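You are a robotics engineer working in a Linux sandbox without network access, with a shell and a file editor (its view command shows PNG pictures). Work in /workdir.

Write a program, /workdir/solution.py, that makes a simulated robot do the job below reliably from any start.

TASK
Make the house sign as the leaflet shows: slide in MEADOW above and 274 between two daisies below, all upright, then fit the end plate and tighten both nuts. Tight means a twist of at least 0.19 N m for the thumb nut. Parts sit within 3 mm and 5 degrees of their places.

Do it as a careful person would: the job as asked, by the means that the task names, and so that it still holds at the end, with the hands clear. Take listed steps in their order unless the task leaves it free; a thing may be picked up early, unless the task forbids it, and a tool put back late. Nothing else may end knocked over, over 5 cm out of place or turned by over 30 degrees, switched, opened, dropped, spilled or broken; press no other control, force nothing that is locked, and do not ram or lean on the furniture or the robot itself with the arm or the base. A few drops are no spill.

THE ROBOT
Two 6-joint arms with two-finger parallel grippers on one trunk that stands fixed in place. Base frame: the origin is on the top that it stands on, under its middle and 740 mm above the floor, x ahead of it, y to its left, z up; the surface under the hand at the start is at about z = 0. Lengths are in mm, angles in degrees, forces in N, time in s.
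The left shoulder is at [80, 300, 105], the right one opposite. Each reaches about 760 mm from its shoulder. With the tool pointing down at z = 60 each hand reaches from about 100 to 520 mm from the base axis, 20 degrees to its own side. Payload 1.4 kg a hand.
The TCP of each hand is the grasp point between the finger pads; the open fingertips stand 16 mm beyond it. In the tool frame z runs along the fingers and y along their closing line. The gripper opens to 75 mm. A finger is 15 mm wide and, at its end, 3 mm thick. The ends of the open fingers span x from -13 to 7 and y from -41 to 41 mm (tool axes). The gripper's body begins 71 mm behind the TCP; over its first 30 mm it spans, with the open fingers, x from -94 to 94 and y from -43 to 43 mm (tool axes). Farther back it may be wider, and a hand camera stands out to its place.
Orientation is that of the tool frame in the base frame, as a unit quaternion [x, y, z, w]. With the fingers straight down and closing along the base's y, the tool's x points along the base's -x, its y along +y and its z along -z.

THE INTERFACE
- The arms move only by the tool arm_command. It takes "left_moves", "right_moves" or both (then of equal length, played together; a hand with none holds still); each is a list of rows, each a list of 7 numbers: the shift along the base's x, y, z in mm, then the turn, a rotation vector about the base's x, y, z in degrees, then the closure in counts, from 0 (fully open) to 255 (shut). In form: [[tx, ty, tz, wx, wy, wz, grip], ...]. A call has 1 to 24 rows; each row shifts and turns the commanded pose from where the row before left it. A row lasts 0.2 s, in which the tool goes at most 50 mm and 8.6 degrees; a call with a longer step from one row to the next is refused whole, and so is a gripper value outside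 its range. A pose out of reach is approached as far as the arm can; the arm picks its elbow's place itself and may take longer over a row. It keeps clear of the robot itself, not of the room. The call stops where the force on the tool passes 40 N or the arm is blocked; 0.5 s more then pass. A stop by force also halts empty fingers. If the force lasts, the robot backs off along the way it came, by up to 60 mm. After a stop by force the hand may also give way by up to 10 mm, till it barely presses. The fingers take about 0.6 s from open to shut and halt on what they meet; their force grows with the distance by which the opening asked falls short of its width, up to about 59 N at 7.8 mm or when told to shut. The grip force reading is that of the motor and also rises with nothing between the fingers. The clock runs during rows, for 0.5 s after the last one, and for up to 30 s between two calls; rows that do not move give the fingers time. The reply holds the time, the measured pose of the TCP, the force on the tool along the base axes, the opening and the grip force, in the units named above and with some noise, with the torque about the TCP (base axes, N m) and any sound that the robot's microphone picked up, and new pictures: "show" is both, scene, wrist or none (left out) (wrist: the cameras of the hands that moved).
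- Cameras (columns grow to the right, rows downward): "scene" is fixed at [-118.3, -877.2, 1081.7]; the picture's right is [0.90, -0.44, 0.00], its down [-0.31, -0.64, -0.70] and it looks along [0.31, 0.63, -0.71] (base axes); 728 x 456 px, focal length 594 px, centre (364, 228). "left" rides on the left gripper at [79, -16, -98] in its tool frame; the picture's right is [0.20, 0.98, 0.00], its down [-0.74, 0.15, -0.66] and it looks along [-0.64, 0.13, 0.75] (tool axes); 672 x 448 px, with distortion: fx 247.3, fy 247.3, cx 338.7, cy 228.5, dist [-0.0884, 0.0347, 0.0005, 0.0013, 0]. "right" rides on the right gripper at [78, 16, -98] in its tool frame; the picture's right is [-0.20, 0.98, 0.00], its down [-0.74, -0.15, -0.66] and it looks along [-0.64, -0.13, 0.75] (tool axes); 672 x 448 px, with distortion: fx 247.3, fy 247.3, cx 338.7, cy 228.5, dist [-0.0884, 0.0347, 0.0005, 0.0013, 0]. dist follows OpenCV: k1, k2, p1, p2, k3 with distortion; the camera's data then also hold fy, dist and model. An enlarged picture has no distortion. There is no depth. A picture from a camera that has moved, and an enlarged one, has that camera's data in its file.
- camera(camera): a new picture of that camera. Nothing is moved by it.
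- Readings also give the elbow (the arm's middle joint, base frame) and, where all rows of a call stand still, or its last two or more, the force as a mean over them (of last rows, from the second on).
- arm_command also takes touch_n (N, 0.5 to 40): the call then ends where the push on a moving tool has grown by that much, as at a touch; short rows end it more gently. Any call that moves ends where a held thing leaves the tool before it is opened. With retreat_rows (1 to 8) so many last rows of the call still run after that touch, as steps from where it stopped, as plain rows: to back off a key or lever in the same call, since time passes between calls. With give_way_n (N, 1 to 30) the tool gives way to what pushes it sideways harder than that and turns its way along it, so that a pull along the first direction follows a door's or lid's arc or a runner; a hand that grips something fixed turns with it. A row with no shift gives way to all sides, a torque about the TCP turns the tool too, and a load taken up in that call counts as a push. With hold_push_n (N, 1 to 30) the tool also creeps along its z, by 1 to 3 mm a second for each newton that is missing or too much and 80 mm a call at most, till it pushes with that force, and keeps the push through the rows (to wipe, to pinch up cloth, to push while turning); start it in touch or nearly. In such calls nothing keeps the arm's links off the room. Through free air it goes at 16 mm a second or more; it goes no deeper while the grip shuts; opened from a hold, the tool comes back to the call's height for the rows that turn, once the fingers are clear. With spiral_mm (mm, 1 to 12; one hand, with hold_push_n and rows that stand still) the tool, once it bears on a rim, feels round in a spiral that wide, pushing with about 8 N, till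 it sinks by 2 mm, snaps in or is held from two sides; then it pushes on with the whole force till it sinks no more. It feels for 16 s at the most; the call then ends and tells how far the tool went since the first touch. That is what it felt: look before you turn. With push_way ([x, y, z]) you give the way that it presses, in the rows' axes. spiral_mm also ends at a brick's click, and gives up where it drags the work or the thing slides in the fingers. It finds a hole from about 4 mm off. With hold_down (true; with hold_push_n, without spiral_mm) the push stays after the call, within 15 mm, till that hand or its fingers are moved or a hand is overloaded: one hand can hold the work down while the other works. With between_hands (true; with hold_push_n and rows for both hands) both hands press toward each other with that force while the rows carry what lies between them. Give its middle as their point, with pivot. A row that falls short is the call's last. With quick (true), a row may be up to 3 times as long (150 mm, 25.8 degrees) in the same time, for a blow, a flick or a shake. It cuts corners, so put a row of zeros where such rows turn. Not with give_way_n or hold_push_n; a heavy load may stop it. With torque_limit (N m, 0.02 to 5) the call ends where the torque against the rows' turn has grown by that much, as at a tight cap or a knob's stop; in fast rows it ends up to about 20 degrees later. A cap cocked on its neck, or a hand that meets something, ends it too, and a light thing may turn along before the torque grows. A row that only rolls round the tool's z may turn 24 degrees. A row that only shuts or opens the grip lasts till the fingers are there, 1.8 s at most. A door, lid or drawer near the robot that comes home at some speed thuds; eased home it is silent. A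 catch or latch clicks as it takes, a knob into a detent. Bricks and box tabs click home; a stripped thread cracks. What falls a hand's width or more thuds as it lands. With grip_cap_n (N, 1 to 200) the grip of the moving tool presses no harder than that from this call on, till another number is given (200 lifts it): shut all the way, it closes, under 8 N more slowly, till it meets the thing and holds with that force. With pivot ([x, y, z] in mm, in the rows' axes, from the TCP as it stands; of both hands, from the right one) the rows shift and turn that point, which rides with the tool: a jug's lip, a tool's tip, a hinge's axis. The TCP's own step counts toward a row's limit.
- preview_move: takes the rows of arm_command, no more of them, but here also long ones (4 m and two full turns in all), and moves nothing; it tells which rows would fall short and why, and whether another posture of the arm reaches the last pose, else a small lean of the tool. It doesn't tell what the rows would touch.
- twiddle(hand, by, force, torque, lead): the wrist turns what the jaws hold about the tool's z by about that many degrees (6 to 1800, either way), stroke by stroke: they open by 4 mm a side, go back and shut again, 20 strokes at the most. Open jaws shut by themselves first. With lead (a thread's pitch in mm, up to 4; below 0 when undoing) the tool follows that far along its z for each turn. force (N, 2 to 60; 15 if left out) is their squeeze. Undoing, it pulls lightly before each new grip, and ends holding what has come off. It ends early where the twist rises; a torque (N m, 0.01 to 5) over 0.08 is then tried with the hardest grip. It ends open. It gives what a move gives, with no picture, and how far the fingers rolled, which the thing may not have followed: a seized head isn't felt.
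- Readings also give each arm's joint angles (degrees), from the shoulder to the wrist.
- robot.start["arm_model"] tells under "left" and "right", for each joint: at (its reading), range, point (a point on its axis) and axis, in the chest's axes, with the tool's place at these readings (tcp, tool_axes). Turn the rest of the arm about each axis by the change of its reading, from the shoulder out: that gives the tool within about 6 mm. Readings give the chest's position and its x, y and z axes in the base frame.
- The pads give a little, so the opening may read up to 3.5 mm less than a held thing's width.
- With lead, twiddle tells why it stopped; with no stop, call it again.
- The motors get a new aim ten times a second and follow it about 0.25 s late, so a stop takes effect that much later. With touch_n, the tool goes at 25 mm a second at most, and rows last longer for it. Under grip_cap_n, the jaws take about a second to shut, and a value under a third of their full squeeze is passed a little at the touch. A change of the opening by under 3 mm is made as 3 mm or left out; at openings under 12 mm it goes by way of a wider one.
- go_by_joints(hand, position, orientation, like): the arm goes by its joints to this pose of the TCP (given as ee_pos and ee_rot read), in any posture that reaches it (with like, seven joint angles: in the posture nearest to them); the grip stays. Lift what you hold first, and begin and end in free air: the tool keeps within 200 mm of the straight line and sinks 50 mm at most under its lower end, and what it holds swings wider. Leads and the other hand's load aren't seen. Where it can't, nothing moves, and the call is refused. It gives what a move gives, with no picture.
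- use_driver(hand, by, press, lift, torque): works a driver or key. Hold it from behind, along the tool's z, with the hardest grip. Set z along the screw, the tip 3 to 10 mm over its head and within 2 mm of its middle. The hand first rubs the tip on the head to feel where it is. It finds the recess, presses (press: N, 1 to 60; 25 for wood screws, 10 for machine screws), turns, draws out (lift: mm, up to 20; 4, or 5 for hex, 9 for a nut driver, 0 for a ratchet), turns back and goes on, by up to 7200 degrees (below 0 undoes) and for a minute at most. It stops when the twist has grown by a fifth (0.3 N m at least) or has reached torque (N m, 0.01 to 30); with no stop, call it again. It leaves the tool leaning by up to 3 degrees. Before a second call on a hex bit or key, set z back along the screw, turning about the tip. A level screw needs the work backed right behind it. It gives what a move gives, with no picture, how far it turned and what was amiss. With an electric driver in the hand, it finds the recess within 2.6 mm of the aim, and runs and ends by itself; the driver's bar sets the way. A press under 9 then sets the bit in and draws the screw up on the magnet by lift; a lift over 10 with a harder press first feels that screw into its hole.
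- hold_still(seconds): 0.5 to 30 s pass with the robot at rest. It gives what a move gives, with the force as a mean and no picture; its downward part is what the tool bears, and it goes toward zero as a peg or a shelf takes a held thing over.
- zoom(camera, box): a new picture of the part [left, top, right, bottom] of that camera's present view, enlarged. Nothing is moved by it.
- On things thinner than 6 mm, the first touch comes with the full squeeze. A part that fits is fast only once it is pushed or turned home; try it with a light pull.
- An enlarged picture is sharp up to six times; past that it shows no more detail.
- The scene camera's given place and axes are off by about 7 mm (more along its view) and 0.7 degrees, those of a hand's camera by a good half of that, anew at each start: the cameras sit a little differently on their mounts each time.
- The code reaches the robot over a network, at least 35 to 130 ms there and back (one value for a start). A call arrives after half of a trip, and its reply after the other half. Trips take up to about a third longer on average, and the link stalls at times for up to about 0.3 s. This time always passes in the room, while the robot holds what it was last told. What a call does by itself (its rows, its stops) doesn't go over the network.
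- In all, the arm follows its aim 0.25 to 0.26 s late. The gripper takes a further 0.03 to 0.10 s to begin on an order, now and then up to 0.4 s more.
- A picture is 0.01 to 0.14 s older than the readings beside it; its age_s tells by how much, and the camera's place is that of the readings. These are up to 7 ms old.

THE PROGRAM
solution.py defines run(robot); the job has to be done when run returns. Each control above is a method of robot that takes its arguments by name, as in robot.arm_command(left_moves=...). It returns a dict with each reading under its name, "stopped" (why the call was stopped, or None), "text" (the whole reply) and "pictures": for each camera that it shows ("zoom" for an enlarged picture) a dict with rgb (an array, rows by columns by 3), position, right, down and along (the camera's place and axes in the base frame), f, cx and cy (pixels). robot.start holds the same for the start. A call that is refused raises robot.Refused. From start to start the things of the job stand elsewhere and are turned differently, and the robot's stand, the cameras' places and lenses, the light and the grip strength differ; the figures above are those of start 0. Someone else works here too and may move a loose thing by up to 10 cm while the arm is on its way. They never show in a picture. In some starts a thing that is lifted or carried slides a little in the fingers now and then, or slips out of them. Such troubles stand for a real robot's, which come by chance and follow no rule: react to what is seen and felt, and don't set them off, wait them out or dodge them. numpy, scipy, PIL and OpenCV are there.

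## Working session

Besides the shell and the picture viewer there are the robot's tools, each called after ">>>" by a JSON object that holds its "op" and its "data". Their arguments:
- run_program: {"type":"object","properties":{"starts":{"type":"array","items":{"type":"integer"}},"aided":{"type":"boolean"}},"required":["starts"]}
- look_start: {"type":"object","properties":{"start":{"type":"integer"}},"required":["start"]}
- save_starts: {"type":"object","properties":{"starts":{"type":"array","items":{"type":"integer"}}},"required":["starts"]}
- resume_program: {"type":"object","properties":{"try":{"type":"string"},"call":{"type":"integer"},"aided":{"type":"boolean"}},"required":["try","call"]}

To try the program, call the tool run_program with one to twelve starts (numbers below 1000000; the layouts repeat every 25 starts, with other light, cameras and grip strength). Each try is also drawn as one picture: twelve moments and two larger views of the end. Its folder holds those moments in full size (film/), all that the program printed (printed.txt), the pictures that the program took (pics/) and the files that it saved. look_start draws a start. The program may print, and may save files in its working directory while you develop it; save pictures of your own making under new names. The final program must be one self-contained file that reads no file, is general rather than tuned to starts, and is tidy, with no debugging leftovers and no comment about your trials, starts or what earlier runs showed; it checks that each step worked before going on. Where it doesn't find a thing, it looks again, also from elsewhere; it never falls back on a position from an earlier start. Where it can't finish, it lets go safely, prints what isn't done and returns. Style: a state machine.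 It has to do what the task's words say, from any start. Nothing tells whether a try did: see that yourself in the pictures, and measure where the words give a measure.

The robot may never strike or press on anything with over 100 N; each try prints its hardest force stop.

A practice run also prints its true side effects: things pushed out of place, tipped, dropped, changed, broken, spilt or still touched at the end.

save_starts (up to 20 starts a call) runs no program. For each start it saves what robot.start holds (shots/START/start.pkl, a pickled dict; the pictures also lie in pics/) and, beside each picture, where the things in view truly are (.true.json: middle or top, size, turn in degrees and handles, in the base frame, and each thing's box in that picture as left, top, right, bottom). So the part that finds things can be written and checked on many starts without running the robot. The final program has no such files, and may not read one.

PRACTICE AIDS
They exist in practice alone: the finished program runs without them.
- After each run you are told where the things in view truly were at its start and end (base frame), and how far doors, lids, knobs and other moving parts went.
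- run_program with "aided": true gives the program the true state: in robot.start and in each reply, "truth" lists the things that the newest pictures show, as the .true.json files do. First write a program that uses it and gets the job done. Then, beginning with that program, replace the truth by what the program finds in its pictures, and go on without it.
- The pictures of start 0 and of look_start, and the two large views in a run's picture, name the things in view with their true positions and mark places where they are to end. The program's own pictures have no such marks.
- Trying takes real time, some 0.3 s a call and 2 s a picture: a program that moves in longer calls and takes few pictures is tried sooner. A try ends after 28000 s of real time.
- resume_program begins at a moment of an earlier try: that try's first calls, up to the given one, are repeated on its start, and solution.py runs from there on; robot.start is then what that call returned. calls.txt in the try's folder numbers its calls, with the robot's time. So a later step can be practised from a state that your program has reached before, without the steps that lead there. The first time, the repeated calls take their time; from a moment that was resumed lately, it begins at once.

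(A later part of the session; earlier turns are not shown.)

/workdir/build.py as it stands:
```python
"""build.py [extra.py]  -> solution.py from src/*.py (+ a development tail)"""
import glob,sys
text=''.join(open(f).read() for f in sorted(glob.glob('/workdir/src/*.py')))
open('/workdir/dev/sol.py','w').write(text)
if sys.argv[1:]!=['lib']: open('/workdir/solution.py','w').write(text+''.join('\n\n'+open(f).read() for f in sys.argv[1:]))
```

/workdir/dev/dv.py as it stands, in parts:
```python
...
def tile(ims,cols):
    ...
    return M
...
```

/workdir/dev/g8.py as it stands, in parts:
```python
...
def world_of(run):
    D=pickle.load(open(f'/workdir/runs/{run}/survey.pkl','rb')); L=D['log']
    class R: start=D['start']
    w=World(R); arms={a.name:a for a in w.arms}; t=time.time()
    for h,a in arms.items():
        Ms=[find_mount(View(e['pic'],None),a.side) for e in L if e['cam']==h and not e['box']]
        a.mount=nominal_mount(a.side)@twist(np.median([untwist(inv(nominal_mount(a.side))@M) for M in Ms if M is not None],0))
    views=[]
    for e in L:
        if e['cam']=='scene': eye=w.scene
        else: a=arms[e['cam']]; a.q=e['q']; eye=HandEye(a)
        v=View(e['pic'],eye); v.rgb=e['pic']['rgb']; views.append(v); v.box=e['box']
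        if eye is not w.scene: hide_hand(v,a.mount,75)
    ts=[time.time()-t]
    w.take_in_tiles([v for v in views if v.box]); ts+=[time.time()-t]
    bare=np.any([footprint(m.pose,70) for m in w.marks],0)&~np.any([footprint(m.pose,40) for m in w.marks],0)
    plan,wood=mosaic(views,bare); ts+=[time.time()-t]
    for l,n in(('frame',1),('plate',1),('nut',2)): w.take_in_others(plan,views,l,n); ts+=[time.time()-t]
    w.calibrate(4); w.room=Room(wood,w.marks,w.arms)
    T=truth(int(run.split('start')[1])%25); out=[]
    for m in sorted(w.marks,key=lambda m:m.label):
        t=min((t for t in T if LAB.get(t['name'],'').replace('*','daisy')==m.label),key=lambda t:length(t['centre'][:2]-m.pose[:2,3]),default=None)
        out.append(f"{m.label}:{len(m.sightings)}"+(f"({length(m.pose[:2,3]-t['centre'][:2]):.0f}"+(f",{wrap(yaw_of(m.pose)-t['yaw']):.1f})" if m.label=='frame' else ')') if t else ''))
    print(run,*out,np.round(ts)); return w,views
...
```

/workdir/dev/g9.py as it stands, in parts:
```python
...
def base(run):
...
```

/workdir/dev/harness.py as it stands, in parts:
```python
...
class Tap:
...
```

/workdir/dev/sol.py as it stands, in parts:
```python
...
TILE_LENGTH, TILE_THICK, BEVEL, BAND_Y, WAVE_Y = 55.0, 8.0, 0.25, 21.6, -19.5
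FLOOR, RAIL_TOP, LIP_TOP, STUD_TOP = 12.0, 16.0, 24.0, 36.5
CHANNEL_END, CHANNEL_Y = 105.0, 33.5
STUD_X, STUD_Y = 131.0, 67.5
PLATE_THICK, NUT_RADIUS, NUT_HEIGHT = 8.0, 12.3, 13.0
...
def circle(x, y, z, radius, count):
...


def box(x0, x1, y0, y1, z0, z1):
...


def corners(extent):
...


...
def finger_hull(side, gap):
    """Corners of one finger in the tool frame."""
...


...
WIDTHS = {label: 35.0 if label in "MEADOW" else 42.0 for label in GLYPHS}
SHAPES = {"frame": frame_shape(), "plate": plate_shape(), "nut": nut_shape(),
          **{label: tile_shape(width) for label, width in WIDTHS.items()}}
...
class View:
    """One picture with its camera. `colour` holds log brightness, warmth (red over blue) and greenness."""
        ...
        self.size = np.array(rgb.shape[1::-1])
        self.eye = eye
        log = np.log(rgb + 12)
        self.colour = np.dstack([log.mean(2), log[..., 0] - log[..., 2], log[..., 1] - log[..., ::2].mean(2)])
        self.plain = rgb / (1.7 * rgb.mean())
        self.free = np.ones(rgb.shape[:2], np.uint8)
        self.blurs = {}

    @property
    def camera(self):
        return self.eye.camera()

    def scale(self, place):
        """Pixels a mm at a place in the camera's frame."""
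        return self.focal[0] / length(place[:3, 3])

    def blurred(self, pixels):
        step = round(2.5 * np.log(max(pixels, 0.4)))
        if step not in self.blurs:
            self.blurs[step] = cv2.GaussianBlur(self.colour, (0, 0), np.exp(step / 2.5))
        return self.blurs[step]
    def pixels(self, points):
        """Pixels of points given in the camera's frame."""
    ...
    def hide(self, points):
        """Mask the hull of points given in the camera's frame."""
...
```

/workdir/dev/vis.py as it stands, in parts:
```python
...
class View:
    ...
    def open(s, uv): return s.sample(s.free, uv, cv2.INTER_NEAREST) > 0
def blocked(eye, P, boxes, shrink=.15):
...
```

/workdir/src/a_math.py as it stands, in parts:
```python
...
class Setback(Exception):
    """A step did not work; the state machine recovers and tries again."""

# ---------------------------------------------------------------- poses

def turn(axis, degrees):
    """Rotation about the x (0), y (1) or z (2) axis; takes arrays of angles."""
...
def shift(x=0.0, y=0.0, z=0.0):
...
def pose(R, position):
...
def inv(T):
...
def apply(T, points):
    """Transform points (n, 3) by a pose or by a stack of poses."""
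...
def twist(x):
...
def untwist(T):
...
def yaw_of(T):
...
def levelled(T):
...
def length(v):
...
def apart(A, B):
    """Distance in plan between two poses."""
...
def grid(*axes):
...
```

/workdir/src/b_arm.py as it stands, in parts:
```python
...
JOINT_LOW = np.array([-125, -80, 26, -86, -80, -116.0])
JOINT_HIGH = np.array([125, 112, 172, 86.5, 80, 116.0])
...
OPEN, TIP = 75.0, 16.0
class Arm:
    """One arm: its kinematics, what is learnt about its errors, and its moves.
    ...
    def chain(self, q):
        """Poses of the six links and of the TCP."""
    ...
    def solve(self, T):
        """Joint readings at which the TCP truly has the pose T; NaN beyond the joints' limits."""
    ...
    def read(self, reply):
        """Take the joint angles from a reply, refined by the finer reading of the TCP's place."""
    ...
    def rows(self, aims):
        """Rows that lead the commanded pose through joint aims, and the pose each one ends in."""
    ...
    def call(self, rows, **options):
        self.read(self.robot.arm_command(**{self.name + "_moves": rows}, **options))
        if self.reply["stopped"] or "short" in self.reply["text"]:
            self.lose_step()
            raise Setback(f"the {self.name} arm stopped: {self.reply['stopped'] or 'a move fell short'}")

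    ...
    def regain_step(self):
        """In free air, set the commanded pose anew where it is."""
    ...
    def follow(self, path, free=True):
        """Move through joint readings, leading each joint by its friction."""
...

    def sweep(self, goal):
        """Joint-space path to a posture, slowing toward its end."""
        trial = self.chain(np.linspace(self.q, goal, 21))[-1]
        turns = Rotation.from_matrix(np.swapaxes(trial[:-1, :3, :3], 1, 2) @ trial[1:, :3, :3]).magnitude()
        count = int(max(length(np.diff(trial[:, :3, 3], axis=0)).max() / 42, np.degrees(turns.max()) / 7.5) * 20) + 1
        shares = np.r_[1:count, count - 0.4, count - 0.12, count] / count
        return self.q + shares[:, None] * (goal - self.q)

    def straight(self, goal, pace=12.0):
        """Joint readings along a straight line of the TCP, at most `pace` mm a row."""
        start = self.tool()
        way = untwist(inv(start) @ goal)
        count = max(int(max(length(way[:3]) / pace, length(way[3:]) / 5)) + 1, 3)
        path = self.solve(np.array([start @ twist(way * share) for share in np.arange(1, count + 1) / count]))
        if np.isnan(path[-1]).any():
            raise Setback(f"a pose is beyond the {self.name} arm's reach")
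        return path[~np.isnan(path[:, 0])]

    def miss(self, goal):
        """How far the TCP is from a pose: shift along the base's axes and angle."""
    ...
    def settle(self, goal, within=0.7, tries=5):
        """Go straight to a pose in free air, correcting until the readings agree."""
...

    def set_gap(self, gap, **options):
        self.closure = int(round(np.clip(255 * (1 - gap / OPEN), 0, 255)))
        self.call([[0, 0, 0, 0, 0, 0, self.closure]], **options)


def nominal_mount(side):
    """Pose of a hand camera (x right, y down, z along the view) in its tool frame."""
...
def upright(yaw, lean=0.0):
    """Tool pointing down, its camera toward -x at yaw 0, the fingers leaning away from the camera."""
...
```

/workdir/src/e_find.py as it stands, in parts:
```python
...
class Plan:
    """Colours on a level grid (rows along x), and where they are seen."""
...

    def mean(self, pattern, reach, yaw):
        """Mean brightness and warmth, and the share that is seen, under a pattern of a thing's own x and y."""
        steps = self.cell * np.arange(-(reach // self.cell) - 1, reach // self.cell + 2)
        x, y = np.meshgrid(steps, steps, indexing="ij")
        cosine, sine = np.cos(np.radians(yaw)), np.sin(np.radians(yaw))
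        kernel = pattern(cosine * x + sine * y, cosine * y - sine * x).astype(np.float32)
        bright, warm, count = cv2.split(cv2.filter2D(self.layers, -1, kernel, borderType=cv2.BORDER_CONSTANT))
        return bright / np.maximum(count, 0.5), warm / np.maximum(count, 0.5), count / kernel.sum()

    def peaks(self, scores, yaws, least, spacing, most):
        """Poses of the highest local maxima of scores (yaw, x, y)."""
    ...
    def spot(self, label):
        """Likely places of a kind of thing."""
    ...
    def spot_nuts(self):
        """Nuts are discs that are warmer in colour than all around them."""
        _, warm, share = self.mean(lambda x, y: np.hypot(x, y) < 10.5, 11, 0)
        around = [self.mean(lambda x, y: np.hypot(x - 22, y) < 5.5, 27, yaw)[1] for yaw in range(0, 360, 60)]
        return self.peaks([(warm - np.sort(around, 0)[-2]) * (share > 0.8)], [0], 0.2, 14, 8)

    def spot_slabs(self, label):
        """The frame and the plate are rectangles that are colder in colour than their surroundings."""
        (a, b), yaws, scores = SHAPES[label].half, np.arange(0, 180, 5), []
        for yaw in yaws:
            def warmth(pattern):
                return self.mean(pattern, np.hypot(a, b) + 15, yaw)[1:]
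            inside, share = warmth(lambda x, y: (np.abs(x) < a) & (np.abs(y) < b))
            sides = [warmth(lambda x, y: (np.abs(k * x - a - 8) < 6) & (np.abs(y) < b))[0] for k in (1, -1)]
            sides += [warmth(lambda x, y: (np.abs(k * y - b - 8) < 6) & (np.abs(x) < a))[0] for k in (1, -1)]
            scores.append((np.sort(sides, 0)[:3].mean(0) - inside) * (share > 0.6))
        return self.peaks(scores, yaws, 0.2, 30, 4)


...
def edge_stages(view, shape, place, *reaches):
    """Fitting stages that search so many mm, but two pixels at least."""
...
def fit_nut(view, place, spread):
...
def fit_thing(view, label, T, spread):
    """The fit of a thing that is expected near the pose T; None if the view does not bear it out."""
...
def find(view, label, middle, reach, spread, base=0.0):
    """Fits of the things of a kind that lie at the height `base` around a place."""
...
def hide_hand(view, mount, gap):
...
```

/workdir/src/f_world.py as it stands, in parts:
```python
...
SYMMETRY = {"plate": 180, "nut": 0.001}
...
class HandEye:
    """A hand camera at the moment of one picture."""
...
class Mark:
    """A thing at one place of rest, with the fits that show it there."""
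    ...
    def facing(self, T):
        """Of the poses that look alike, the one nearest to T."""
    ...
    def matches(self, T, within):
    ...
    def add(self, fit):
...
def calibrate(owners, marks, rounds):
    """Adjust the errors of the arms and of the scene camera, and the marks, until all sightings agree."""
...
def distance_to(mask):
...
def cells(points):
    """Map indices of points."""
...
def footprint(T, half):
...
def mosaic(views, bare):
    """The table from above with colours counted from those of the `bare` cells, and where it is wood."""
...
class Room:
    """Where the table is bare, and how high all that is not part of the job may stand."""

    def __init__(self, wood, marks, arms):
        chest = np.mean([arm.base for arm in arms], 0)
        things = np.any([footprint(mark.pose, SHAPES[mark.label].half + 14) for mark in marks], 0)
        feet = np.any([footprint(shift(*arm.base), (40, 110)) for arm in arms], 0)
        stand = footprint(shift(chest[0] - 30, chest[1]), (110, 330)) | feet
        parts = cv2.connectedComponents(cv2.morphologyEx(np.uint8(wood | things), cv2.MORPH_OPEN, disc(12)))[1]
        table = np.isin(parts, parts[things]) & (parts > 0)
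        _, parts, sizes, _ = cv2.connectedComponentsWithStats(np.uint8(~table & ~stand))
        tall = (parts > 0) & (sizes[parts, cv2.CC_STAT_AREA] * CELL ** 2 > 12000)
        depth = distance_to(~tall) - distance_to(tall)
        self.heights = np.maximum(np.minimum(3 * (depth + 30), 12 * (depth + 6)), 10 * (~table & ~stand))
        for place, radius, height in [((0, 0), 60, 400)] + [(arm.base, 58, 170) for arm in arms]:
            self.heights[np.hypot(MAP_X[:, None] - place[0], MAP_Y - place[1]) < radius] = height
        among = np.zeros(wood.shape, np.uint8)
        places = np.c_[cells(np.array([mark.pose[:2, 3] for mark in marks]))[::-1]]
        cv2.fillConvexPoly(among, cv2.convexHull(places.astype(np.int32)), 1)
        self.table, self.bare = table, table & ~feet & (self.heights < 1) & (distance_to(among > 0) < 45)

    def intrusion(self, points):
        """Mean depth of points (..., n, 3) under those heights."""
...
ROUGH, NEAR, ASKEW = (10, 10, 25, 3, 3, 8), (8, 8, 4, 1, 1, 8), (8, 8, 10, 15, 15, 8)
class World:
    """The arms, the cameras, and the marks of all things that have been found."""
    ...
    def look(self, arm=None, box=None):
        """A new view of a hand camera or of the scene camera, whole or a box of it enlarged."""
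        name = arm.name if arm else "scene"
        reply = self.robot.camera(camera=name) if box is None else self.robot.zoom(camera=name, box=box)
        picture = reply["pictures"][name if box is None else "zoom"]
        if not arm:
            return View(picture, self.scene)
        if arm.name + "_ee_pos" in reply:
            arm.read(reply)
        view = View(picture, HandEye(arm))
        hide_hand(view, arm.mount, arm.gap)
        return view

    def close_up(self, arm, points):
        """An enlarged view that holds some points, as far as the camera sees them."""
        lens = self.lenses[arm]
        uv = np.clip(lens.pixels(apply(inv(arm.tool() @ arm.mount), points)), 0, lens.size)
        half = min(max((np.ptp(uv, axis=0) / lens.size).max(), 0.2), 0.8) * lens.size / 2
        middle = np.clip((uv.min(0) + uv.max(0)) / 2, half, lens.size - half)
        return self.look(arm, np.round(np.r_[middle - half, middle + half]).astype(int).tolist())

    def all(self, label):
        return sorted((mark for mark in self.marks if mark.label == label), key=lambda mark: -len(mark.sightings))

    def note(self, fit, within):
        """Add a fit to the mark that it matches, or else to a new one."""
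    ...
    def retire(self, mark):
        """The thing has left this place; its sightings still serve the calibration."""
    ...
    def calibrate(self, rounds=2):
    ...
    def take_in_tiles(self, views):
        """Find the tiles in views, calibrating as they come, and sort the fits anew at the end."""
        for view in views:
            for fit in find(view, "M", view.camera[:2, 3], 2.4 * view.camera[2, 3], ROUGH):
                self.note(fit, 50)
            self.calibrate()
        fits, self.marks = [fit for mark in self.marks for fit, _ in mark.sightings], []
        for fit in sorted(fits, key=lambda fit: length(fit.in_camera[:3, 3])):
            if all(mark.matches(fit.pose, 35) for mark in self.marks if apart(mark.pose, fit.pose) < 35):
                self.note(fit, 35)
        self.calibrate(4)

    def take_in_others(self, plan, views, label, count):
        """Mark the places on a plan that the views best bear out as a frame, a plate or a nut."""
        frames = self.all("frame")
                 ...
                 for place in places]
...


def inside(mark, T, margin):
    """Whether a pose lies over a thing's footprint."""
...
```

```bash
cd /workdir
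python - <<'E'
s=open('src/e_find.py').read()
s=s.replace("scores.append((np.sort(sides, 0)[:3].mean(0) - inside) * (share > 0.6))\n        return self.peaks(scores, yaws, 0.2, 30, 4)","scores.append((np.sort(sides, 0)[:3].mean(0) - inside) * (share > 0.6))\n        return self.peaks(scores, yaws, 0.1, 30, 6)")
s=s.replace("* (share > 0.8)], [0], 0.2, 14, 8)","* (share > 0.7)], [0], 0.12, 14, 14)")
s=s.replace('''    def mean(self, pattern''','''    def without(self, mask):
        return Plan(self.colour, self.seen & ~mask, self.xs, self.ys)

    def mean(self, pattern''')
open('src/e_find.py','w').write(s)
s=open('src/f_world.py').read()
a=s.index('    def take_in_others'); b=s.index('def inside(mark')
s=s[:a]+'''    def covered(self, margin):
        return np.any([footprint(mark.pose, SHAPES[mark.label].half + margin) for mark in self.marks], 0)

    def take_in_others(self, plan, views, label, count):
        """Mark the places on a plan that the views best bear out as a frame, a plate or a nut."""
        places = plan.without(self.covered(3)).spot(label)
        places += [place @ turn(2, 180) for place in places if label == "frame"]
        borne = [list(filter(None, (fit_thing(view, label, place, (10, 10, 8, 1.5, 1.5, 5)) for view in views)))
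                 for place in places]
        borne = [fits for fits in borne if any(fit.share > 0.82 for fit in fits)]
        for fits in sorted(borne, key=lambda fits: -sum(fit.share - 0.6 for fit in fits))[:count]:
            mark = Mark(label, max(fits, key=lambda fit: fit.count).pose)
            self.marks.append(mark)
            for fit in fits:
                if mark.matches(fit.pose, 20):
                    mark.add(fit)
        self.calibrate()


'''+s[b:]
s=s.replace('''    def __init__(self, wood, marks, arms):
        chest = np.mean([arm.base for arm in arms], 0)
        things = np.any([footprint(mark.pose, SHAPES[mark.label].half + 14) for mark in marks], 0)
''','''    def __init__(self, wood, world):
        arms, marks, things = world.arms, world.marks, world.covered(14)
        chest = np.mean([arm.base for arm in arms], 0)
''')
open('src/f_world.py','w').write(s)
s=open('src/a_math.py').read()
s=s.replace('''# ---------------------------------------------------------------- poses''','''class Blocked(Setback):
    """An arm could not get to a pose."""


# ---------------------------------------------------------------- poses''')
open('src/a_math.py','w').write(s)
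s=open('src/b_arm.py').read()
s=s.replace('raise Setback(f"the {self.name} arm stopped','raise Blocked(f"the {self.name} arm stopped').replace('raise Setback(f"a pose is beyond','raise Blocked(f"a pose is beyond')
a=s.index('    def sweep(self, goal):'); b=s.index('    def straight(')
s=s[:a]+'''    def sweep(self, postures):
        """Joint-space path through postures, slowing toward its end."""
        path = [self.q]
        for goal in postures:
            trial = self.chain(np.linspace(path[-1], goal, 21))[-1]
            turns = Rotation.from_matrix(np.swapaxes(trial[:-1, :3, :3], 1, 2) @ trial[1:, :3, :3]).magnitude()
            pace = max(length(np.diff(trial[:, :3, 3], axis=0)).max() / 40, np.degrees(turns.max()) / 7.3)
            path += list(np.linspace(path[-1], goal, int(20 * pace) + 2)[1:])
        return np.array(path[1:-1] + [path[-1] + share * (path[-2] - path[-1]) for share in (0.4, 0.12, 0)])

'''+s[b:]
s=s.replace('''    def set_gap(self, gap, **options):
        self.closure = int(round(np.clip(255 * (1 - gap / OPEN), 0, 255)))
''','''    def want_gap(self, gap):
        """The fingers go to this opening with the next rows."""
        self.closure = int(round(np.clip(255 * (1 - gap / OPEN), 0, 255)))

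    def set_gap(self, gap, **options):
        self.want_gap(gap)
''')
open('src/b_arm.py','w').write(s)
E
cat > src/g_plan.py <<'E'


# ---------------------------------------------------------------- planning

TRAVEL = 52.0
BAY_X = 131.0
LEANS = (-30, -15, 0, 15, 30, 41)
REGRASP = 3.0
PAD = np.array([0, 0, 12.0])
HAND_BULK = np.vstack([grid((-94, -55, -15, 14), (-43, 0, 43), (-71,)), grid((-94, -44, 6), (-43, 43), (-110,)),
                       grid((55, 97), (-32, 32), (-80, -118)), grid((-84, -4), (-40, 40), (-165, -225))])


def hand_points(gap):
    return np.vstack([finger_hull(1, gap), finger_hull(-1, gap), HAND_BULK])


def above(T, height):
    """The pose raised or lowered to a height."""
    return shift(z=height - T[..., 2, 3]) @ T


class Step:
    """One part of the job: where it is laid in the frame, and where it ends."""

    def __init__(self, label, laid, final=None, last=False):
        self.label, self.laid, self.final, self.last = label, laid, laid if final is None else final, last

    def __str__(self):
        return {"plate": "the end plate", "nut": "a thumb nut"}.get(self.label, f"the {self.label} tile")


def leaflet_steps():
    steps = []
    for y, row in ((CHANNEL_Y, "MEADOW"), (-CHANNEL_Y, ("daisy", "2", "7", "4", "daisy"))):
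        for k, label in enumerate(row):
            final = shift(WIDTHS[label] * (k + 0.5) - CHANNEL_END, y, FLOOR)
            steps.append(Step(label, shift(BAY_X, y, FLOOR), final, k == len(row) - 1))
    steps.append(Step("plate", shift(STUD_X, 0, RAIL_TOP)))
    return steps + [Step("nut", shift(STUD_X, y, STUD_TOP), shift(STUD_X, y, RAIL_TOP + PLATE_THICK))
                    for y in (STUD_Y, -STUD_Y)]


class Grip:
    """A way for one arm to hold a thing: `hold` is the tool's pose in the thing's frame."""

    def __init__(self, arm, label, side, lean):
        self.arm, self.label, self.lean = arm, label, lean
        across = side % 180 == 90
        self.width = {"nut": 2 * NUT_RADIUS, "plate": 14.0}.get(label) or (WIDTHS[label] if across else TILE_LENGTH)
        self.gap = min(self.width + 16, OPEN)
        self.hold = upright(side, lean) @ shift(*-PAD)
        tips = {"nut": 3.5, "plate": PLATE_THICK + 1.5}.get(label, 1.0)
        self.hold[2, 3] += tips - apply(self.hold, finger_hull(1, self.width))[:, 2].min()
        self.fits_frame = lean == 0 if label == "nut" else across and -15 <= lean <= 30
        self.cost = 0.6 * (lean / 30) ** 2 + 0.5 * (lean < -15)


def grips(arms, label):
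    sides = {"nut": range(0, 360, 30), "plate": (90, 270)}.get(label, range(0, 360, 90))
    return [Grip(arm, label, side, lean) for arm in arms for side in sides for lean in LEANS]


class Planner:
    """Chooses grips, places to put a thing down for a new grip, and ways through the air."""

    def __init__(self, world):
        self.world, self.blocked, self.parks = world, [], {}

    def effort(self, arm, tools, gap, lift=TRAVEL):
        """How awkward it is to work at tool poses and `lift` mm over them; infinite out of reach."""
        q = arm.solve(np.stack([tools, shift(z=lift) @ tools]))
        slack = np.minimum(q - JOINT_LOW, JOINT_HIGH - q).min(0)
        cost = 2 * (np.clip(1 - slack / (10, 10, 12, 4, 10, 12), 0, None) ** 2).sum(-1) + 0.3 * (q[0, ..., 5] / 116) ** 2
        cost += 0.05 * np.clip(-q[..., 1].min(0) - 10, 0, None)
        cost += 0.3 * self.world.room.intrusion(apply(tools, hand_points(gap)))
        other = next(other for other in self.world.arms if other is not arm)
        parked = np.linspace(other.base, other.tool(self.parks[other])[:3, 3], 5)[:, :2]
        cost += 0.04 * np.clip(240 - length(tools[..., None, :2, 3] - parked).min(-1), 0, None)
        for who, T in self.blocked:
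            alike = (length(tools[..., :3, 3] - T[:3, 3]) < 45) & (np.abs(tools - T)[..., :3, :3].max((-1, -2)) < 0.2)
            cost += 4 * alike * (who is arm)
        return np.where(np.isnan(cost), np.inf, cost)

    def crowding(self, tool, gap, mark):
        """How deep the hand would reach into the other things, with a margin."""
        points, depth = apply(tool, hand_points(gap)), 0
        for other in self.world.marks:
            if other is not mark:
                local, boxes = apply(inv(other.pose), points)[:, None], SHAPES[other.label].boxes
                within = np.minimum(local - boxes[:, 0] + (4, 4, 99), boxes[:, 1] - local + (4, 4, 0)).min(2)
                depth += max(within.max(), 0)
        return depth

    def spots(self, label, own):
        """Poses on the bare table where a thing can be put down with room for the fingers."""
        radius = length(SHAPES[label].half) + 18
        places = shift(*grid(np.arange(100, 700, 25), np.arange(-700, 701, 25)).T)
        free = distance_to(~self.world.room.bare)[cells(places[:, :2, 3])] > radius
        for mark in self.world.marks:
            free &= ~inside(mark, places, radius) | (mark is own)
        kept = []
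        for place in places[free]:
            if all(apart(place, other) > 60 for other in kept):
                kept.append(place)
        return (np.reshape(kept, (-1, 1, 4, 4)) @ turn(2, np.arange(0, SYMMETRY.get(label, 360), 30))).reshape(-1, 4, 4)

    def targets(self, step):
        """The poses at which the step's thing may be laid."""
        turns = {"nut": np.arange(0, 360, 30), "plate": (0, 180)}.get(step.label, (0,))
        return self.world.frame.pose @ step.laid @ turn(2, np.array(turns))

    def laying(self, step, grip):
        """Effort of laying the thing in the frame with a grip, and the best pose for it."""
        targets = self.targets(step)
        tools = targets @ grip.hold
        cost = self.effort(grip.arm, tools, grip.width, 35) + grip.cost + (0 if grip.fits_frame else np.inf)
        if step.label == "nut":
            cost += np.nan_to_num(grip.arm.solve(tools)[:, 5] / 60) ** 2
        return cost.min(), targets[cost.argmin()]

    def relays(self, step, choices, direct, own):
        """Places for a new grip, the effort that remains from each, and that which remains with each grip."""
        spots = self.spots(step.label, own)
        table = np.array([self.effort(grip.arm, spots @ grip.hold, grip.gap) + grip.cost + 2 * (grip.lean > 30)
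                          for grip in choices])
        onward = direct
        for _ in range(3):
            rest = REGRASP + (table + onward[:, None]).min(0)
            onward = np.minimum(direct, (table + rest).min(1, initial=np.inf))
        return spots, rest, onward

    def choose_grip(self, step, mark):
        """The best grip on a thing where it lies, and the whole effort of the step with it."""
        choices = grips(self.world.arms, step.label)
        taking = np.array([self.effort(grip.arm, mark.pose @ grip.hold, grip.gap, TRAVEL - mark.pose[2, 3]) + grip.cost
                           for grip in choices])
        for k in np.flatnonzero(np.isfinite(taking)):
            taking[k] += 0.8 * self.crowding(mark.pose @ choices[k].hold, choices[k].gap, mark)
        onward = np.array([self.laying(step, grip)[0] for grip in choices])
        if (taking + onward).min() > taking.min() + onward.min() + REGRASP:
            onward = self.relays(step, choices, onward, mark)[2]
        return choices[(taking + onward).argmin()], (taking + onward).min()

    def choose_place(self, step, grip):
        """Where to take a held thing: (True, pose in the frame) or (False, pose on the table)."""
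        choices = grips(self.world.arms, step.label)
        direct = np.array([self.laying(step, choice)[0] for choice in choices])
        cost, target = self.laying(step, grip)
        if cost < direct.min() + REGRASP:
            return True, target
        spots, rest, _ = self.relays(step, choices, direct, None)
        here = self.effort(grip.arm, spots @ grip.hold, grip.gap) + grip.cost + apart(spots, grip.arm.tool()) / 600
        total = here + np.minimum(rest, 1000)
        if not np.isfinite(min(cost, total.min(initial=np.inf))):
            raise Setback(f"there is no place to take {step} to")
        return (True, target) if cost <= total.min(initial=np.inf) else (False, spots[total.argmin()])

    def way(self, arm, goal, load=()):
        """A path to a posture that keeps the hand and its load off the table and away from tall things."""
        points, ends = np.vstack([hand_points(arm.gap), *load]), np.array([arm.q, goal])
        tools = arm.tool(ends)
        lows = apply(tools, points)[..., 2].min(1)
        outward = np.c_[np.cos(np.radians(ends[:, 0])), np.sin(np.radians(ends[:, 0]))]
        radii = ((tools[:, :2, 3] - arm.base[:2]) * outward).sum(1)
        routes = [[]] + [arm.solve(shift(*(outward * (radius - radii)[:, None]).T) @ tools) for radius in (200, 280, 360)]
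        best = np.inf, None
        for route in routes:
            path = arm.sweep([q for q in route if not np.isnan(q).any()] + [goal])
            trace = arm.tool(path)
            sag = np.clip(min(*lows, TRAVEL) - apply(trace, points)[..., 2].min(1), 0, None)
            raised = arm.solve(shift(z=sag) @ trace)
            path = np.where(np.isnan(raised), path, raised)
            swept = apply(arm.tool(path), points)
            cost = (self.world.room.intrusion(swept).sum() if self.world.room else 0) + 0.15 * len(path)
            cost += np.clip(min(*lows, TRAVEL) - 6 - swept[..., 2].min(1), 0, None).sum()
            best = min(best, (cost, path), key=lambda pair: pair[0])
        return best[1]
E
cat > src/h_job.py <<'E'


# ---------------------------------------------------------------- the job

LOOKOUT = np.array([0, 5, 78, 86, 0, 0.0])
INWARD_VIEWS = ((-12, 0), (-25, -90), (-50, 0), (-70, 90))
OUTWARD_VIEWS = ((25, 90), (55, 0), (70, -90))
HAND_BOXES = ([0, 0, 360, 240], [312, 0, 672, 240])
SCENE_BOXES = ([0, 0, 400, 250], [328, 0, 728, 250], [0, 206, 400, 456], [328, 206, 728, 456])
NEEDED = {"frame": 1, "plate": 1, "nut": 2, "daisy": 2, **dict.fromkeys("MEADOW274", 1)}


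def lookout(arm, azimuth, roll=0):
    """A high posture; its azimuth and roll count away from the other arm."""
    return LOOKOUT + arm.side * np.array([azimuth, 0, 0, 0, 0, roll])


def note(*words):
    pass


class Job:
    """The state machine. Each state is a method that returns the next state."""

    def __init__(self, robot):
        self.robot, self.world = robot, World(robot)
        self.planner = Planner(self.world)
        self.steps, self.setbacks = leaflet_steps(), 0
        self.mark = self.grip = self.target = self.aim = None
        self.holding = False

    @property
    def step(self):
        return self.steps[0]

    def run(self, state=None):
        state = state or self.survey
        while state:
            try:
                note("--", state.__name__, self.steps and self.step.label)
                state = state()
            except (Setback, self.robot.Refused) as trouble:
                note("SETBACK", trouble)
                self.setbacks += 1
                if isinstance(trouble, Blocked) and self.aim:
                    self.planner.blocked.append(self.aim)
                state = self.recover if self.setbacks < 4 else None

    # -- moving

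    def go(self, arm, posture, load=()):
        arm.regain_step()
        if np.abs(posture - arm.q).max() > 1.5:
            arm.follow(self.planner.way(arm, posture, load))

    def travel(self, arm, tool, load=()):
        """Park the other arm and take this one to a pose in free air."""
        for other in self.world.arms:
            if other is not arm:
                self.go(other, self.planner.parks[other])
        self.aim, posture = (arm, shift(z=-TRAVEL / 2) @ tool), arm.solve(tool)
        if np.isnan(posture).any():
            raise Blocked(f"a pose is beyond the {arm.name} arm's reach")
        self.go(arm, posture, load)

    def rise(self, arm, height=TRAVEL):
        """Straight up, until the fingertips are at a height."""
        tool = arm.tool()
        lift = height - apply(tool, hand_points(arm.gap))[:, 2].min()
        path = arm.solve(shift(z=np.linspace(0, lift, 6)[1:]) @ tool)
        if lift > 3 and not np.isnan(path).all():
            arm.follow(path[~np.isnan(path[:, 0])], free=False)

    # -- looking

    def measure(self, arm, label, expected, spread=NEAR, hide=None):
        """Look closely at a thing that should be at a pose; its fit, or None."""
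        half = SHAPES[label].half + 25
        view = self.world.close_up(arm, apply(expected, corners(box(-half[0], half[0], -half[1], half[1], 0, 10))))
        found = find(view, label, expected[:2, 3], half.max() + 20, spread, expected[2, 3])
        found = [fit for fit in found + [fit_thing(view, label, expected, spread)] if fit and fit.label == label]
        note("measure", label, view, found)
        return min(found, key=lambda fit: apart(fit.pose, expected) - 5 * fit.share, default=None)

    def bay_view(self, arm):
        return self.world.close_up(arm, apply(self.world.frame.pose, corners(box(40, 170, -90, 90, 0, 60))))

    def measure_frame(self, view, hidden_by=()):
        """The frame's pose as this view shows it, with what lies in or over it masked."""
        frame, free = self.world.frame, view.free.copy()
        for label, T in hidden_by:
            view.hide(apply(inv(view.camera) @ T, corners(SHAPES[label].boxes[0] + [[-2, -2, 0], [2, 2, 0]])))
        fit = fit_thing(view, "frame", frame.pose, (5, 5, 3, 0.4, 0.4, 2))
        view.free = free
        note("frame", view, [fit])
        if not fit:
            raise Setback("the frame is not where it was")
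        if not frame.matches(fit.pose, 6):
            self.world.retire(frame)
        self.world.note(fit, 6)
        self.world.calibrate(1)
        return fit.pose

    def measure_hold(self, view):
        """Find how the thing now sits in the fingers."""
        grip, shape = self.grip, SHAPES[self.grip.label]
        expected = inv(grip.arm.mount) @ inv(grip.hold)
        closing = np.abs(grip.hold[:3, 1]) > 0.7
        spread = np.r_[np.where(closing, 0.7, 4), np.where(closing, 4, 0.7)]
        if grip.label == "nut":
            fit = fit_nut(view, expected, (2, 2, 2, 2, 2))
        else:
            fit = view.fit(expected, edge_stages(view, shape, expected, 4, 2, 1, 0.7), spread)
        note("hold", view, [fit])
        if not fit or fit.share < 0.6:
            raise Setback(f"{self.step} is not seen in the hand")
        note("slid", untwist(grip.hold @ grip.arm.mount @ fit.in_camera))
        grip.hold = inv(grip.arm.mount @ fit.in_camera)
        return fit.pose

    def scan(self, arm, postures):
        """Whole and enlarged views from postures."""
        wide, close = [], []
        for posture in postures:
            self.go(arm, posture)
            wide.append(self.world.look(arm))
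            close += [self.world.look(arm, part) for part in HAND_BOXES]
        self.go(arm, self.planner.parks[arm])
        return wide, close

    def clear_air(self, arm, posture):
        return self.world.room.intrusion(apply(arm.tool(posture), hand_points(OPEN))) < 12

    # -- states

    def survey(self):
        """Calibrate the cameras and the arms, and find all the parts and the room around them."""
        world, parks = self.world, self.planner.parks
        for arm in world.arms:
            parks[arm] = lookout(arm, arm.side * arm.q[0])
            arm.want_gap(OPEN)
            self.go(arm, parks[arm])
        wide, close = [world.look()], [world.look(box=part) for part in SCENE_BOXES]
        for arm in world.arms:
            whole, parts = self.scan(arm, [lookout(arm, *view) for view in INWARD_VIEWS])
            world.find_mount(arm, whole, parts)
            wide, close = wide + whole, close + parts
        world.take_in_tiles(close)
        world.draw_map(wide + close, ("frame",))
        for arm in world.arms:
            postures = [lookout(arm, *view) for view in OUTWARD_VIEWS]
            azimuths = [azimuth for azimuth in range(-10, 51, 10) if self.clear_air(arm, lookout(arm, azimuth))]
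            parks[arm] = lookout(arm, max(azimuths)) if azimuths else parks[arm]
            whole, parts = self.scan(arm, list(itertools.takewhile(lambda q: self.clear_air(arm, q), postures)))
            world.take_in_tiles(parts)
            wide, close = wide + whole, close + parts
        world.draw_map(wide + close, ("frame", "plate", "nut"))
        note("marks", *[f"{m.label}:{len(m.sightings)}" for m in world.marks], [parks[a][0] for a in world.arms])
        return self.choose

    def choose(self):
        """Choose the thing for the next step and the grip on it."""
        if not self.steps:
            return self.finish
        plans = [(*self.planner.choose_grip(self.step, mark), mark) for mark in self.world.all(self.step.label)]
        if not plans:
            raise Setback(f"{self.step} has not been found")
        self.grip, effort, self.mark = min(plans, key=lambda plan: plan[1])
        note("grip", self.grip.arm.name, self.grip.width, self.grip.lean, effort, self.mark.pose[:3, 3])
        if not np.isfinite(effort):
            raise Setback(f"{self.step} is out of reach")
        return self.approach

    def approach(self):
        """Hover over the thing and see that it is still there."""
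        arm, mark = self.grip.arm, self.mark
        arm.want_gap(OPEN)
        self.travel(arm, above(mark.pose, TRAVEL) @ self.grip.hold)
        fit = self.measure(arm, mark.label, mark.pose)
        if not fit or not mark.matches(fit.pose, 20):
            self.world.retire(mark)
            view = self.world.look(arm)
            for fit in find(view, mark.label, mark.pose[:2, 3], 170, NEAR):
                self.world.note(fit, 20)
            return self.choose
        mark.add(fit)
        self.world.calibrate(1)
        self.target = levelled(fit.pose)
        self.target = self.target @ turn(2, yaw_of(mark.pose) - yaw_of(mark.facing(fit.pose)))
        note("at", untwist(inv(mark.pose) @ self.target))
        return self.grasp

    def grasp(self):
        grip, arm = self.grip, self.grip.arm
        tool = self.target @ grip.hold
        arm.want_gap(grip.gap)
        arm.settle(shift(z=16) @ tool, within=1.6)
        arm.follow(arm.straight(tool, pace=6), free=False)
        note("down", *arm.miss(tool))
        if arm.miss(tool)[0][2] > 3.5:
            raise Blocked("the fingers met something on the way down")
        arm.set_gap(0)
        note("gap", arm.gap, grip.width, *arm.miss(tool))
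        if not -5 < arm.gap - grip.width < 2:
            raise Setback(f"the fingers missed {self.step}")
        self.world.retire(self.mark)
        self.holding = True
        self.rise(arm)
        return self.carry

    def carry(self):
        """Take the held thing over the frame, or over a place for a new grip."""
        grip = self.grip
        in_frame, self.target = self.planner.choose_place(self.step, grip)
        note("to", in_frame, self.target[:3, 3], yaw_of(self.target))
        load = [apply(inv(grip.hold), corners(SHAPES[grip.label].boxes[0]))]
        self.travel(grip.arm, above(self.target, TRAVEL) @ grip.hold, load)
        if not in_frame:
            return self.put_down
        return {"plate": self.lay_plate, "nut": self.start_nut}.get(grip.label, self.lay_tile)

    def release(self, by=9):
        arm = self.grip.arm
        arm.set_gap(self.grip.width + by)
        self.holding = False
        self.rise(arm)

    def put_down(self):
        grip, arm = self.grip, self.grip.arm
        self.measure_hold(self.world.close_up(arm, apply(inv(grip.hold) if False else arm.tool() @ inv(grip.hold), corners(SHAPES[grip.label].boxes[0] * 1.5))))
        arm.follow(arm.straight(shift(z=10) @ self.target @ grip.hold))
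        arm.follow(arm.straight(shift(z=-1) @ self.target @ grip.hold, pace=4), free=False)
        self.world.marks.append(Mark(grip.label, arm.tool() @ inv(grip.hold)))
        self.release()
        return self.choose

    def lay_tile(self):
        """Lay the tile between the low rails in front of its channel."""
        grip, arm = self.grip, self.grip.arm
        view = self.bay_view(arm)
        held = self.measure_hold(view)
        frame = self.measure_frame(view, [(grip.label, held)])
        tool = frame @ self.step.laid @ grip.hold
        arm.settle(shift(z=7) @ tool)
        note("over", *arm.miss(shift(z=7) @ tool))
        arm.follow(arm.straight(shift(z=-1.5) @ tool, pace=3), free=False)
        note("laid", *arm.miss(tool))
        self.release()
        return self.slide_tile

    def slide_tile(self):
        """Push the tile, and those before it, along the channel with the shut fingertips."""
        step, arm = self.step, self.grip.arm
        arm.set_gap(OPEN)
        view = self.bay_view(arm)
        fit = fit_thing(view, step.label, self.world.frame.pose @ step.laid, ASKEW)
        note("bay", view, [fit])
        frame = self.measure_frame(view, [(step.label, fit.pose)] if fit else [])
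        if fit:
            note("in bay", untwist(inv(frame @ step.laid) @ fit.pose))
        lean = self.grip.lean
        pusher = Grip(arm, step.label, 90 if self.grip.hold[0, 1] < 0 else 270, lean).hold

        def tool(rear, lift=0):
            return frame @ shift(rear + 4, step.laid[1, 3], FLOOR + 1 + lift) @ pusher
        rear = BAY_X + WIDTHS[step.label] / 2
        arm.want_gap(0)
        arm.follow(arm.straight(tool(rear + 7, 30)))
        arm.settle(tool(rear + 7, 10), within=1.5)
        arm.follow(arm.straight(tool(rear + 7), pace=5), free=False)
        end = CHANNEL_END - 4 if step.last else 88
        for stop in (rear - 14, (rear - 14 + end) / 2, end):
            arm.follow(arm.straight(tool(stop), pace=6), free=False)
            note("push", stop, frame[:3, :3].T @ arm.miss(tool(stop))[0], arm.reply[arm.name + "_wrist_force"])
        arm.follow(arm.straight(tool(end + 9, 1), pace=6), free=False)
        self.rise(arm)
        self.steps.pop(0)
        return self.choose

    def lay_plate(self):
        return None

    def start_nut(self):
        return None

    def recover(self):
        for arm in self.world.arms:
            self.rise(arm)
        if self.holding and self.grip.arm.gap > self.grip.width - 5:
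            return self.carry
        self.holding = False
        return self.choose

    def finish(self):
        return None


def run(robot):
    Job(robot).run()
E
python - <<'E'
s=open('/workdir/src/f_world.py').read()
s=s.replace('''        view = View(picture, HandEye(arm))
        hide_hand(view, arm.mount, arm.gap)
        return view
''','''        view = View(picture, HandEye(arm))
        hide_hand(view, arm.mount, arm.gap)
        return view

    def find_mount(self, arm, wide, close):
        """Find the camera's place on the hand from views of the open fingers, and mask them anew."""
        for view in wide + close:
            view.free[:] = 1
        nominal = nominal_mount(arm.side)
        mounts = [untwist(inv(nominal) @ T) for T in (find_mount(view, arm.side) for view in wide) if T is not None]
        if not mounts:
            raise Setback(f"the {arm.name} camera does not show its fingers")
        arm.mount, arm.error = nominal @ twist(np.median(mounts, 0)), arm.error.copy()
        for view in wide + close:
            hide_hand(view, arm.mount, OPEN)
''')
s=s.replace('''    def all(self, label):''','''    @property
    def frame(self):
        return self.all("frame")[0]

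    def all(self, label):''')
s=s.replace('''            for fit in find(view, "M", view''','''            for fit in find(view, "M", view''')
s=s.replace('''        fits, self.marks = [fit for mark in self.marks for fit, _ in mark.sightings], []
''','''        fits = [fit for mark in self.marks if mark.label in WIDTHS for fit, _ in mark.sightings]
        self.marks = [mark for mark in self.marks if mark.label not in WIDTHS]
''')
s=s.replace('''def inside(mark''','''    def draw_map(self, views, labels):
        """From a mosaic of views, find the things that are no tiles, and the room."""
        tiles = [mark for mark in self.marks if mark.label in WIDTHS]
        if not tiles:
            raise Setback("no tile has been found")
        near, on = (np.any([footprint(tile.pose, reach) for tile in tiles], 0) for reach in (70, 40))
        plan, wood = mosaic(views, near & ~on)
        for label in labels:
            missing = (2 if label == "nut" else 1) - len(self.all(label))
            if missing > 0:
                self.take_in_others(plan, views, label, missing)
        self.room = Room(wood, self)


def inside(mark''').replace('''        self.calibrate()


    def draw_map''','''        self.calibrate()

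    def draw_map''')
open('/workdir/src/f_world.py','w').write(s)
E
cat > dev/tail.py <<'E'
import sys,os,time; sys.path.insert(0,'/workdir/dev')
from harness import Tap
_log=[None,None,0]
_vinit=View.__init__
def _vi(s,picture,eye): _vinit(s,picture,eye); s.rgb=np.asarray(picture['rgb'])
View.__init__=_vi
def note(*words):
    out=[]
    for i,w in enumerate(words):
        if isinstance(w,View):
            im=cv2.resize(w.rgb[:,:,::-1],None,fx=1.5,fy=1.5,interpolation=cv2.INTER_CUBIC)
            for f in words[i+1]:
                if f and f.detail:
                    for p,g in zip(w.pixels(apply(f.in_camera,f.detail[0][:,:3])),f.detail[2]): cv2.circle(im,tuple(int(x) for x in ((p+.5)*1.5-.5)*8),7,(0,255,0) if g else (0,0,255),-1,cv2.LINE_AA,3)
            _log[2]+=1; name=f'v{_log[2]:03d}_{words[0]}.jpg'; os.makedirs('dbg',exist_ok=True); cv2.imwrite('dbg/'+name,im); out.append(name[:4])
        elif isinstance(w,list) and all(isinstance(f,Fit) or f is None for f in w): out+=[f'{f.share:.2f}/{f.count}' if f else 'None' for f in w]
        elif isinstance(w,(float,np.floating)): out.append(f'{w:.2f}')
        else: out.append(str(w))
    if words[0]=='--': out.append(f'#{_log[1].n} {time.time()-_t0:.0f}s')
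    print(*out,file=_log[0],flush=True)
_t0=time.time()
def run(robot):
    np.set_printoptions(precision=1,suppress=True,linewidth=160); cv2.setNumThreads(1)
    _log[0]=open('log.txt','w'); _log[1]=robot=robot if hasattr(robot,'calls') else Tap(robot)
    Job(robot).run()
E
python build.py dev/tail.py
```

```text
(no output)
```

>>> {"op": "run_program", "data": {"starts": [13]}}

```text
start 13: the program ran to its end; ended at 612 s after 411 calls; force stops 0; side effects: sign stop is still touched; picture: runs/014_start13/film.png
truly, at the start (base frame, mm): slate sign frame middle [332.0, 214.0, 19.0], turned -92.0 degrees; letter m tile middle [175.0, 168.0, 4.0], turned -69.0 degrees; letter e tile middle [292.0, 493.0, 4.0], turned -100.0 degrees; letter a tile middle [375.0, 447.0, 4.0], turned -46.0 degrees; letter d tile middle [366.0, -36.0, 4.0], turned -131.0 degrees; letter o tile middle [184.0, 264.0, 4.0], turned 52.0 degrees; letter w tile middle [159.0, 89.0, 4.0], turned -112.0 degrees; daisy tile middle [192.0, 376.0, 4.0], turned 76.0 degrees; number two tile middle [492.0, -11.0, 4.0], turned 30.0 degrees; number seven tile middle [476.0, 470.0, 4.0], turned 163.0 degrees; number four tile middle [446.0, -142.0, 4.0], turned -107.0 degrees; daisy tile middle [342.0, -177.0, 4.0], turned -46.0 degrees; end plate middle [470.0, 233.0, 10.0], turned -9.0 degrees; thumb nut middle [478.0, 347.0, 7.0], turned -93.0 degrees; thumb nut middle [501.0, 102.0, 7.0], turned -158.0 degrees; sun picture tile middle [368.0, -367.0, 5.0], turned 2.0 degrees
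truly, at the end (base frame, mm): slate sign frame middle [332.0, 214.0, 19.0], turned -92.0 degrees; letter m tile middle [367.0, 295.0, 18.0], turned -92.0 degrees; letter e tile middle [367.0, 260.0, 18.0], turned -92.0 degrees; letter a tile middle [366.0, 226.0, 18.0], turned -92.0 degrees; letter d tile middle [365.0, 191.0, 18.0], turned -92.0 degrees; letter o tile middle [363.0, 156.0, 18.0], turned -92.0 degrees; letter w tile middle [363.0, 121.0, 18.0], turned -92.0 degrees; daisy tile middle [296.0, 128.0, 18.0], turned -92.0 degrees; number two tile middle [300.0, 253.0, 18.0], turned -92.0 degrees; number seven tile middle [299.0, 211.0, 18.0], turned -92.0 degrees; number four tile middle [298.0, 170.0, 18.0], turned -92.0 degrees; daisy tile middle [301.0, 295.0, 18.0], turned -92.0 degrees; end plate middle [330.0, 84.0, 58.0], turned -92.0 degrees; thumb nut middle [478.0, 347.0, 7.0], turned -93.0 degrees; pennant picture tile middle [274.0, -555.0, 5.0], turned -94.0 degrees; goldfish picture tile middle [274.0, -461.0, 5.0], turned 177.0 degrees
```

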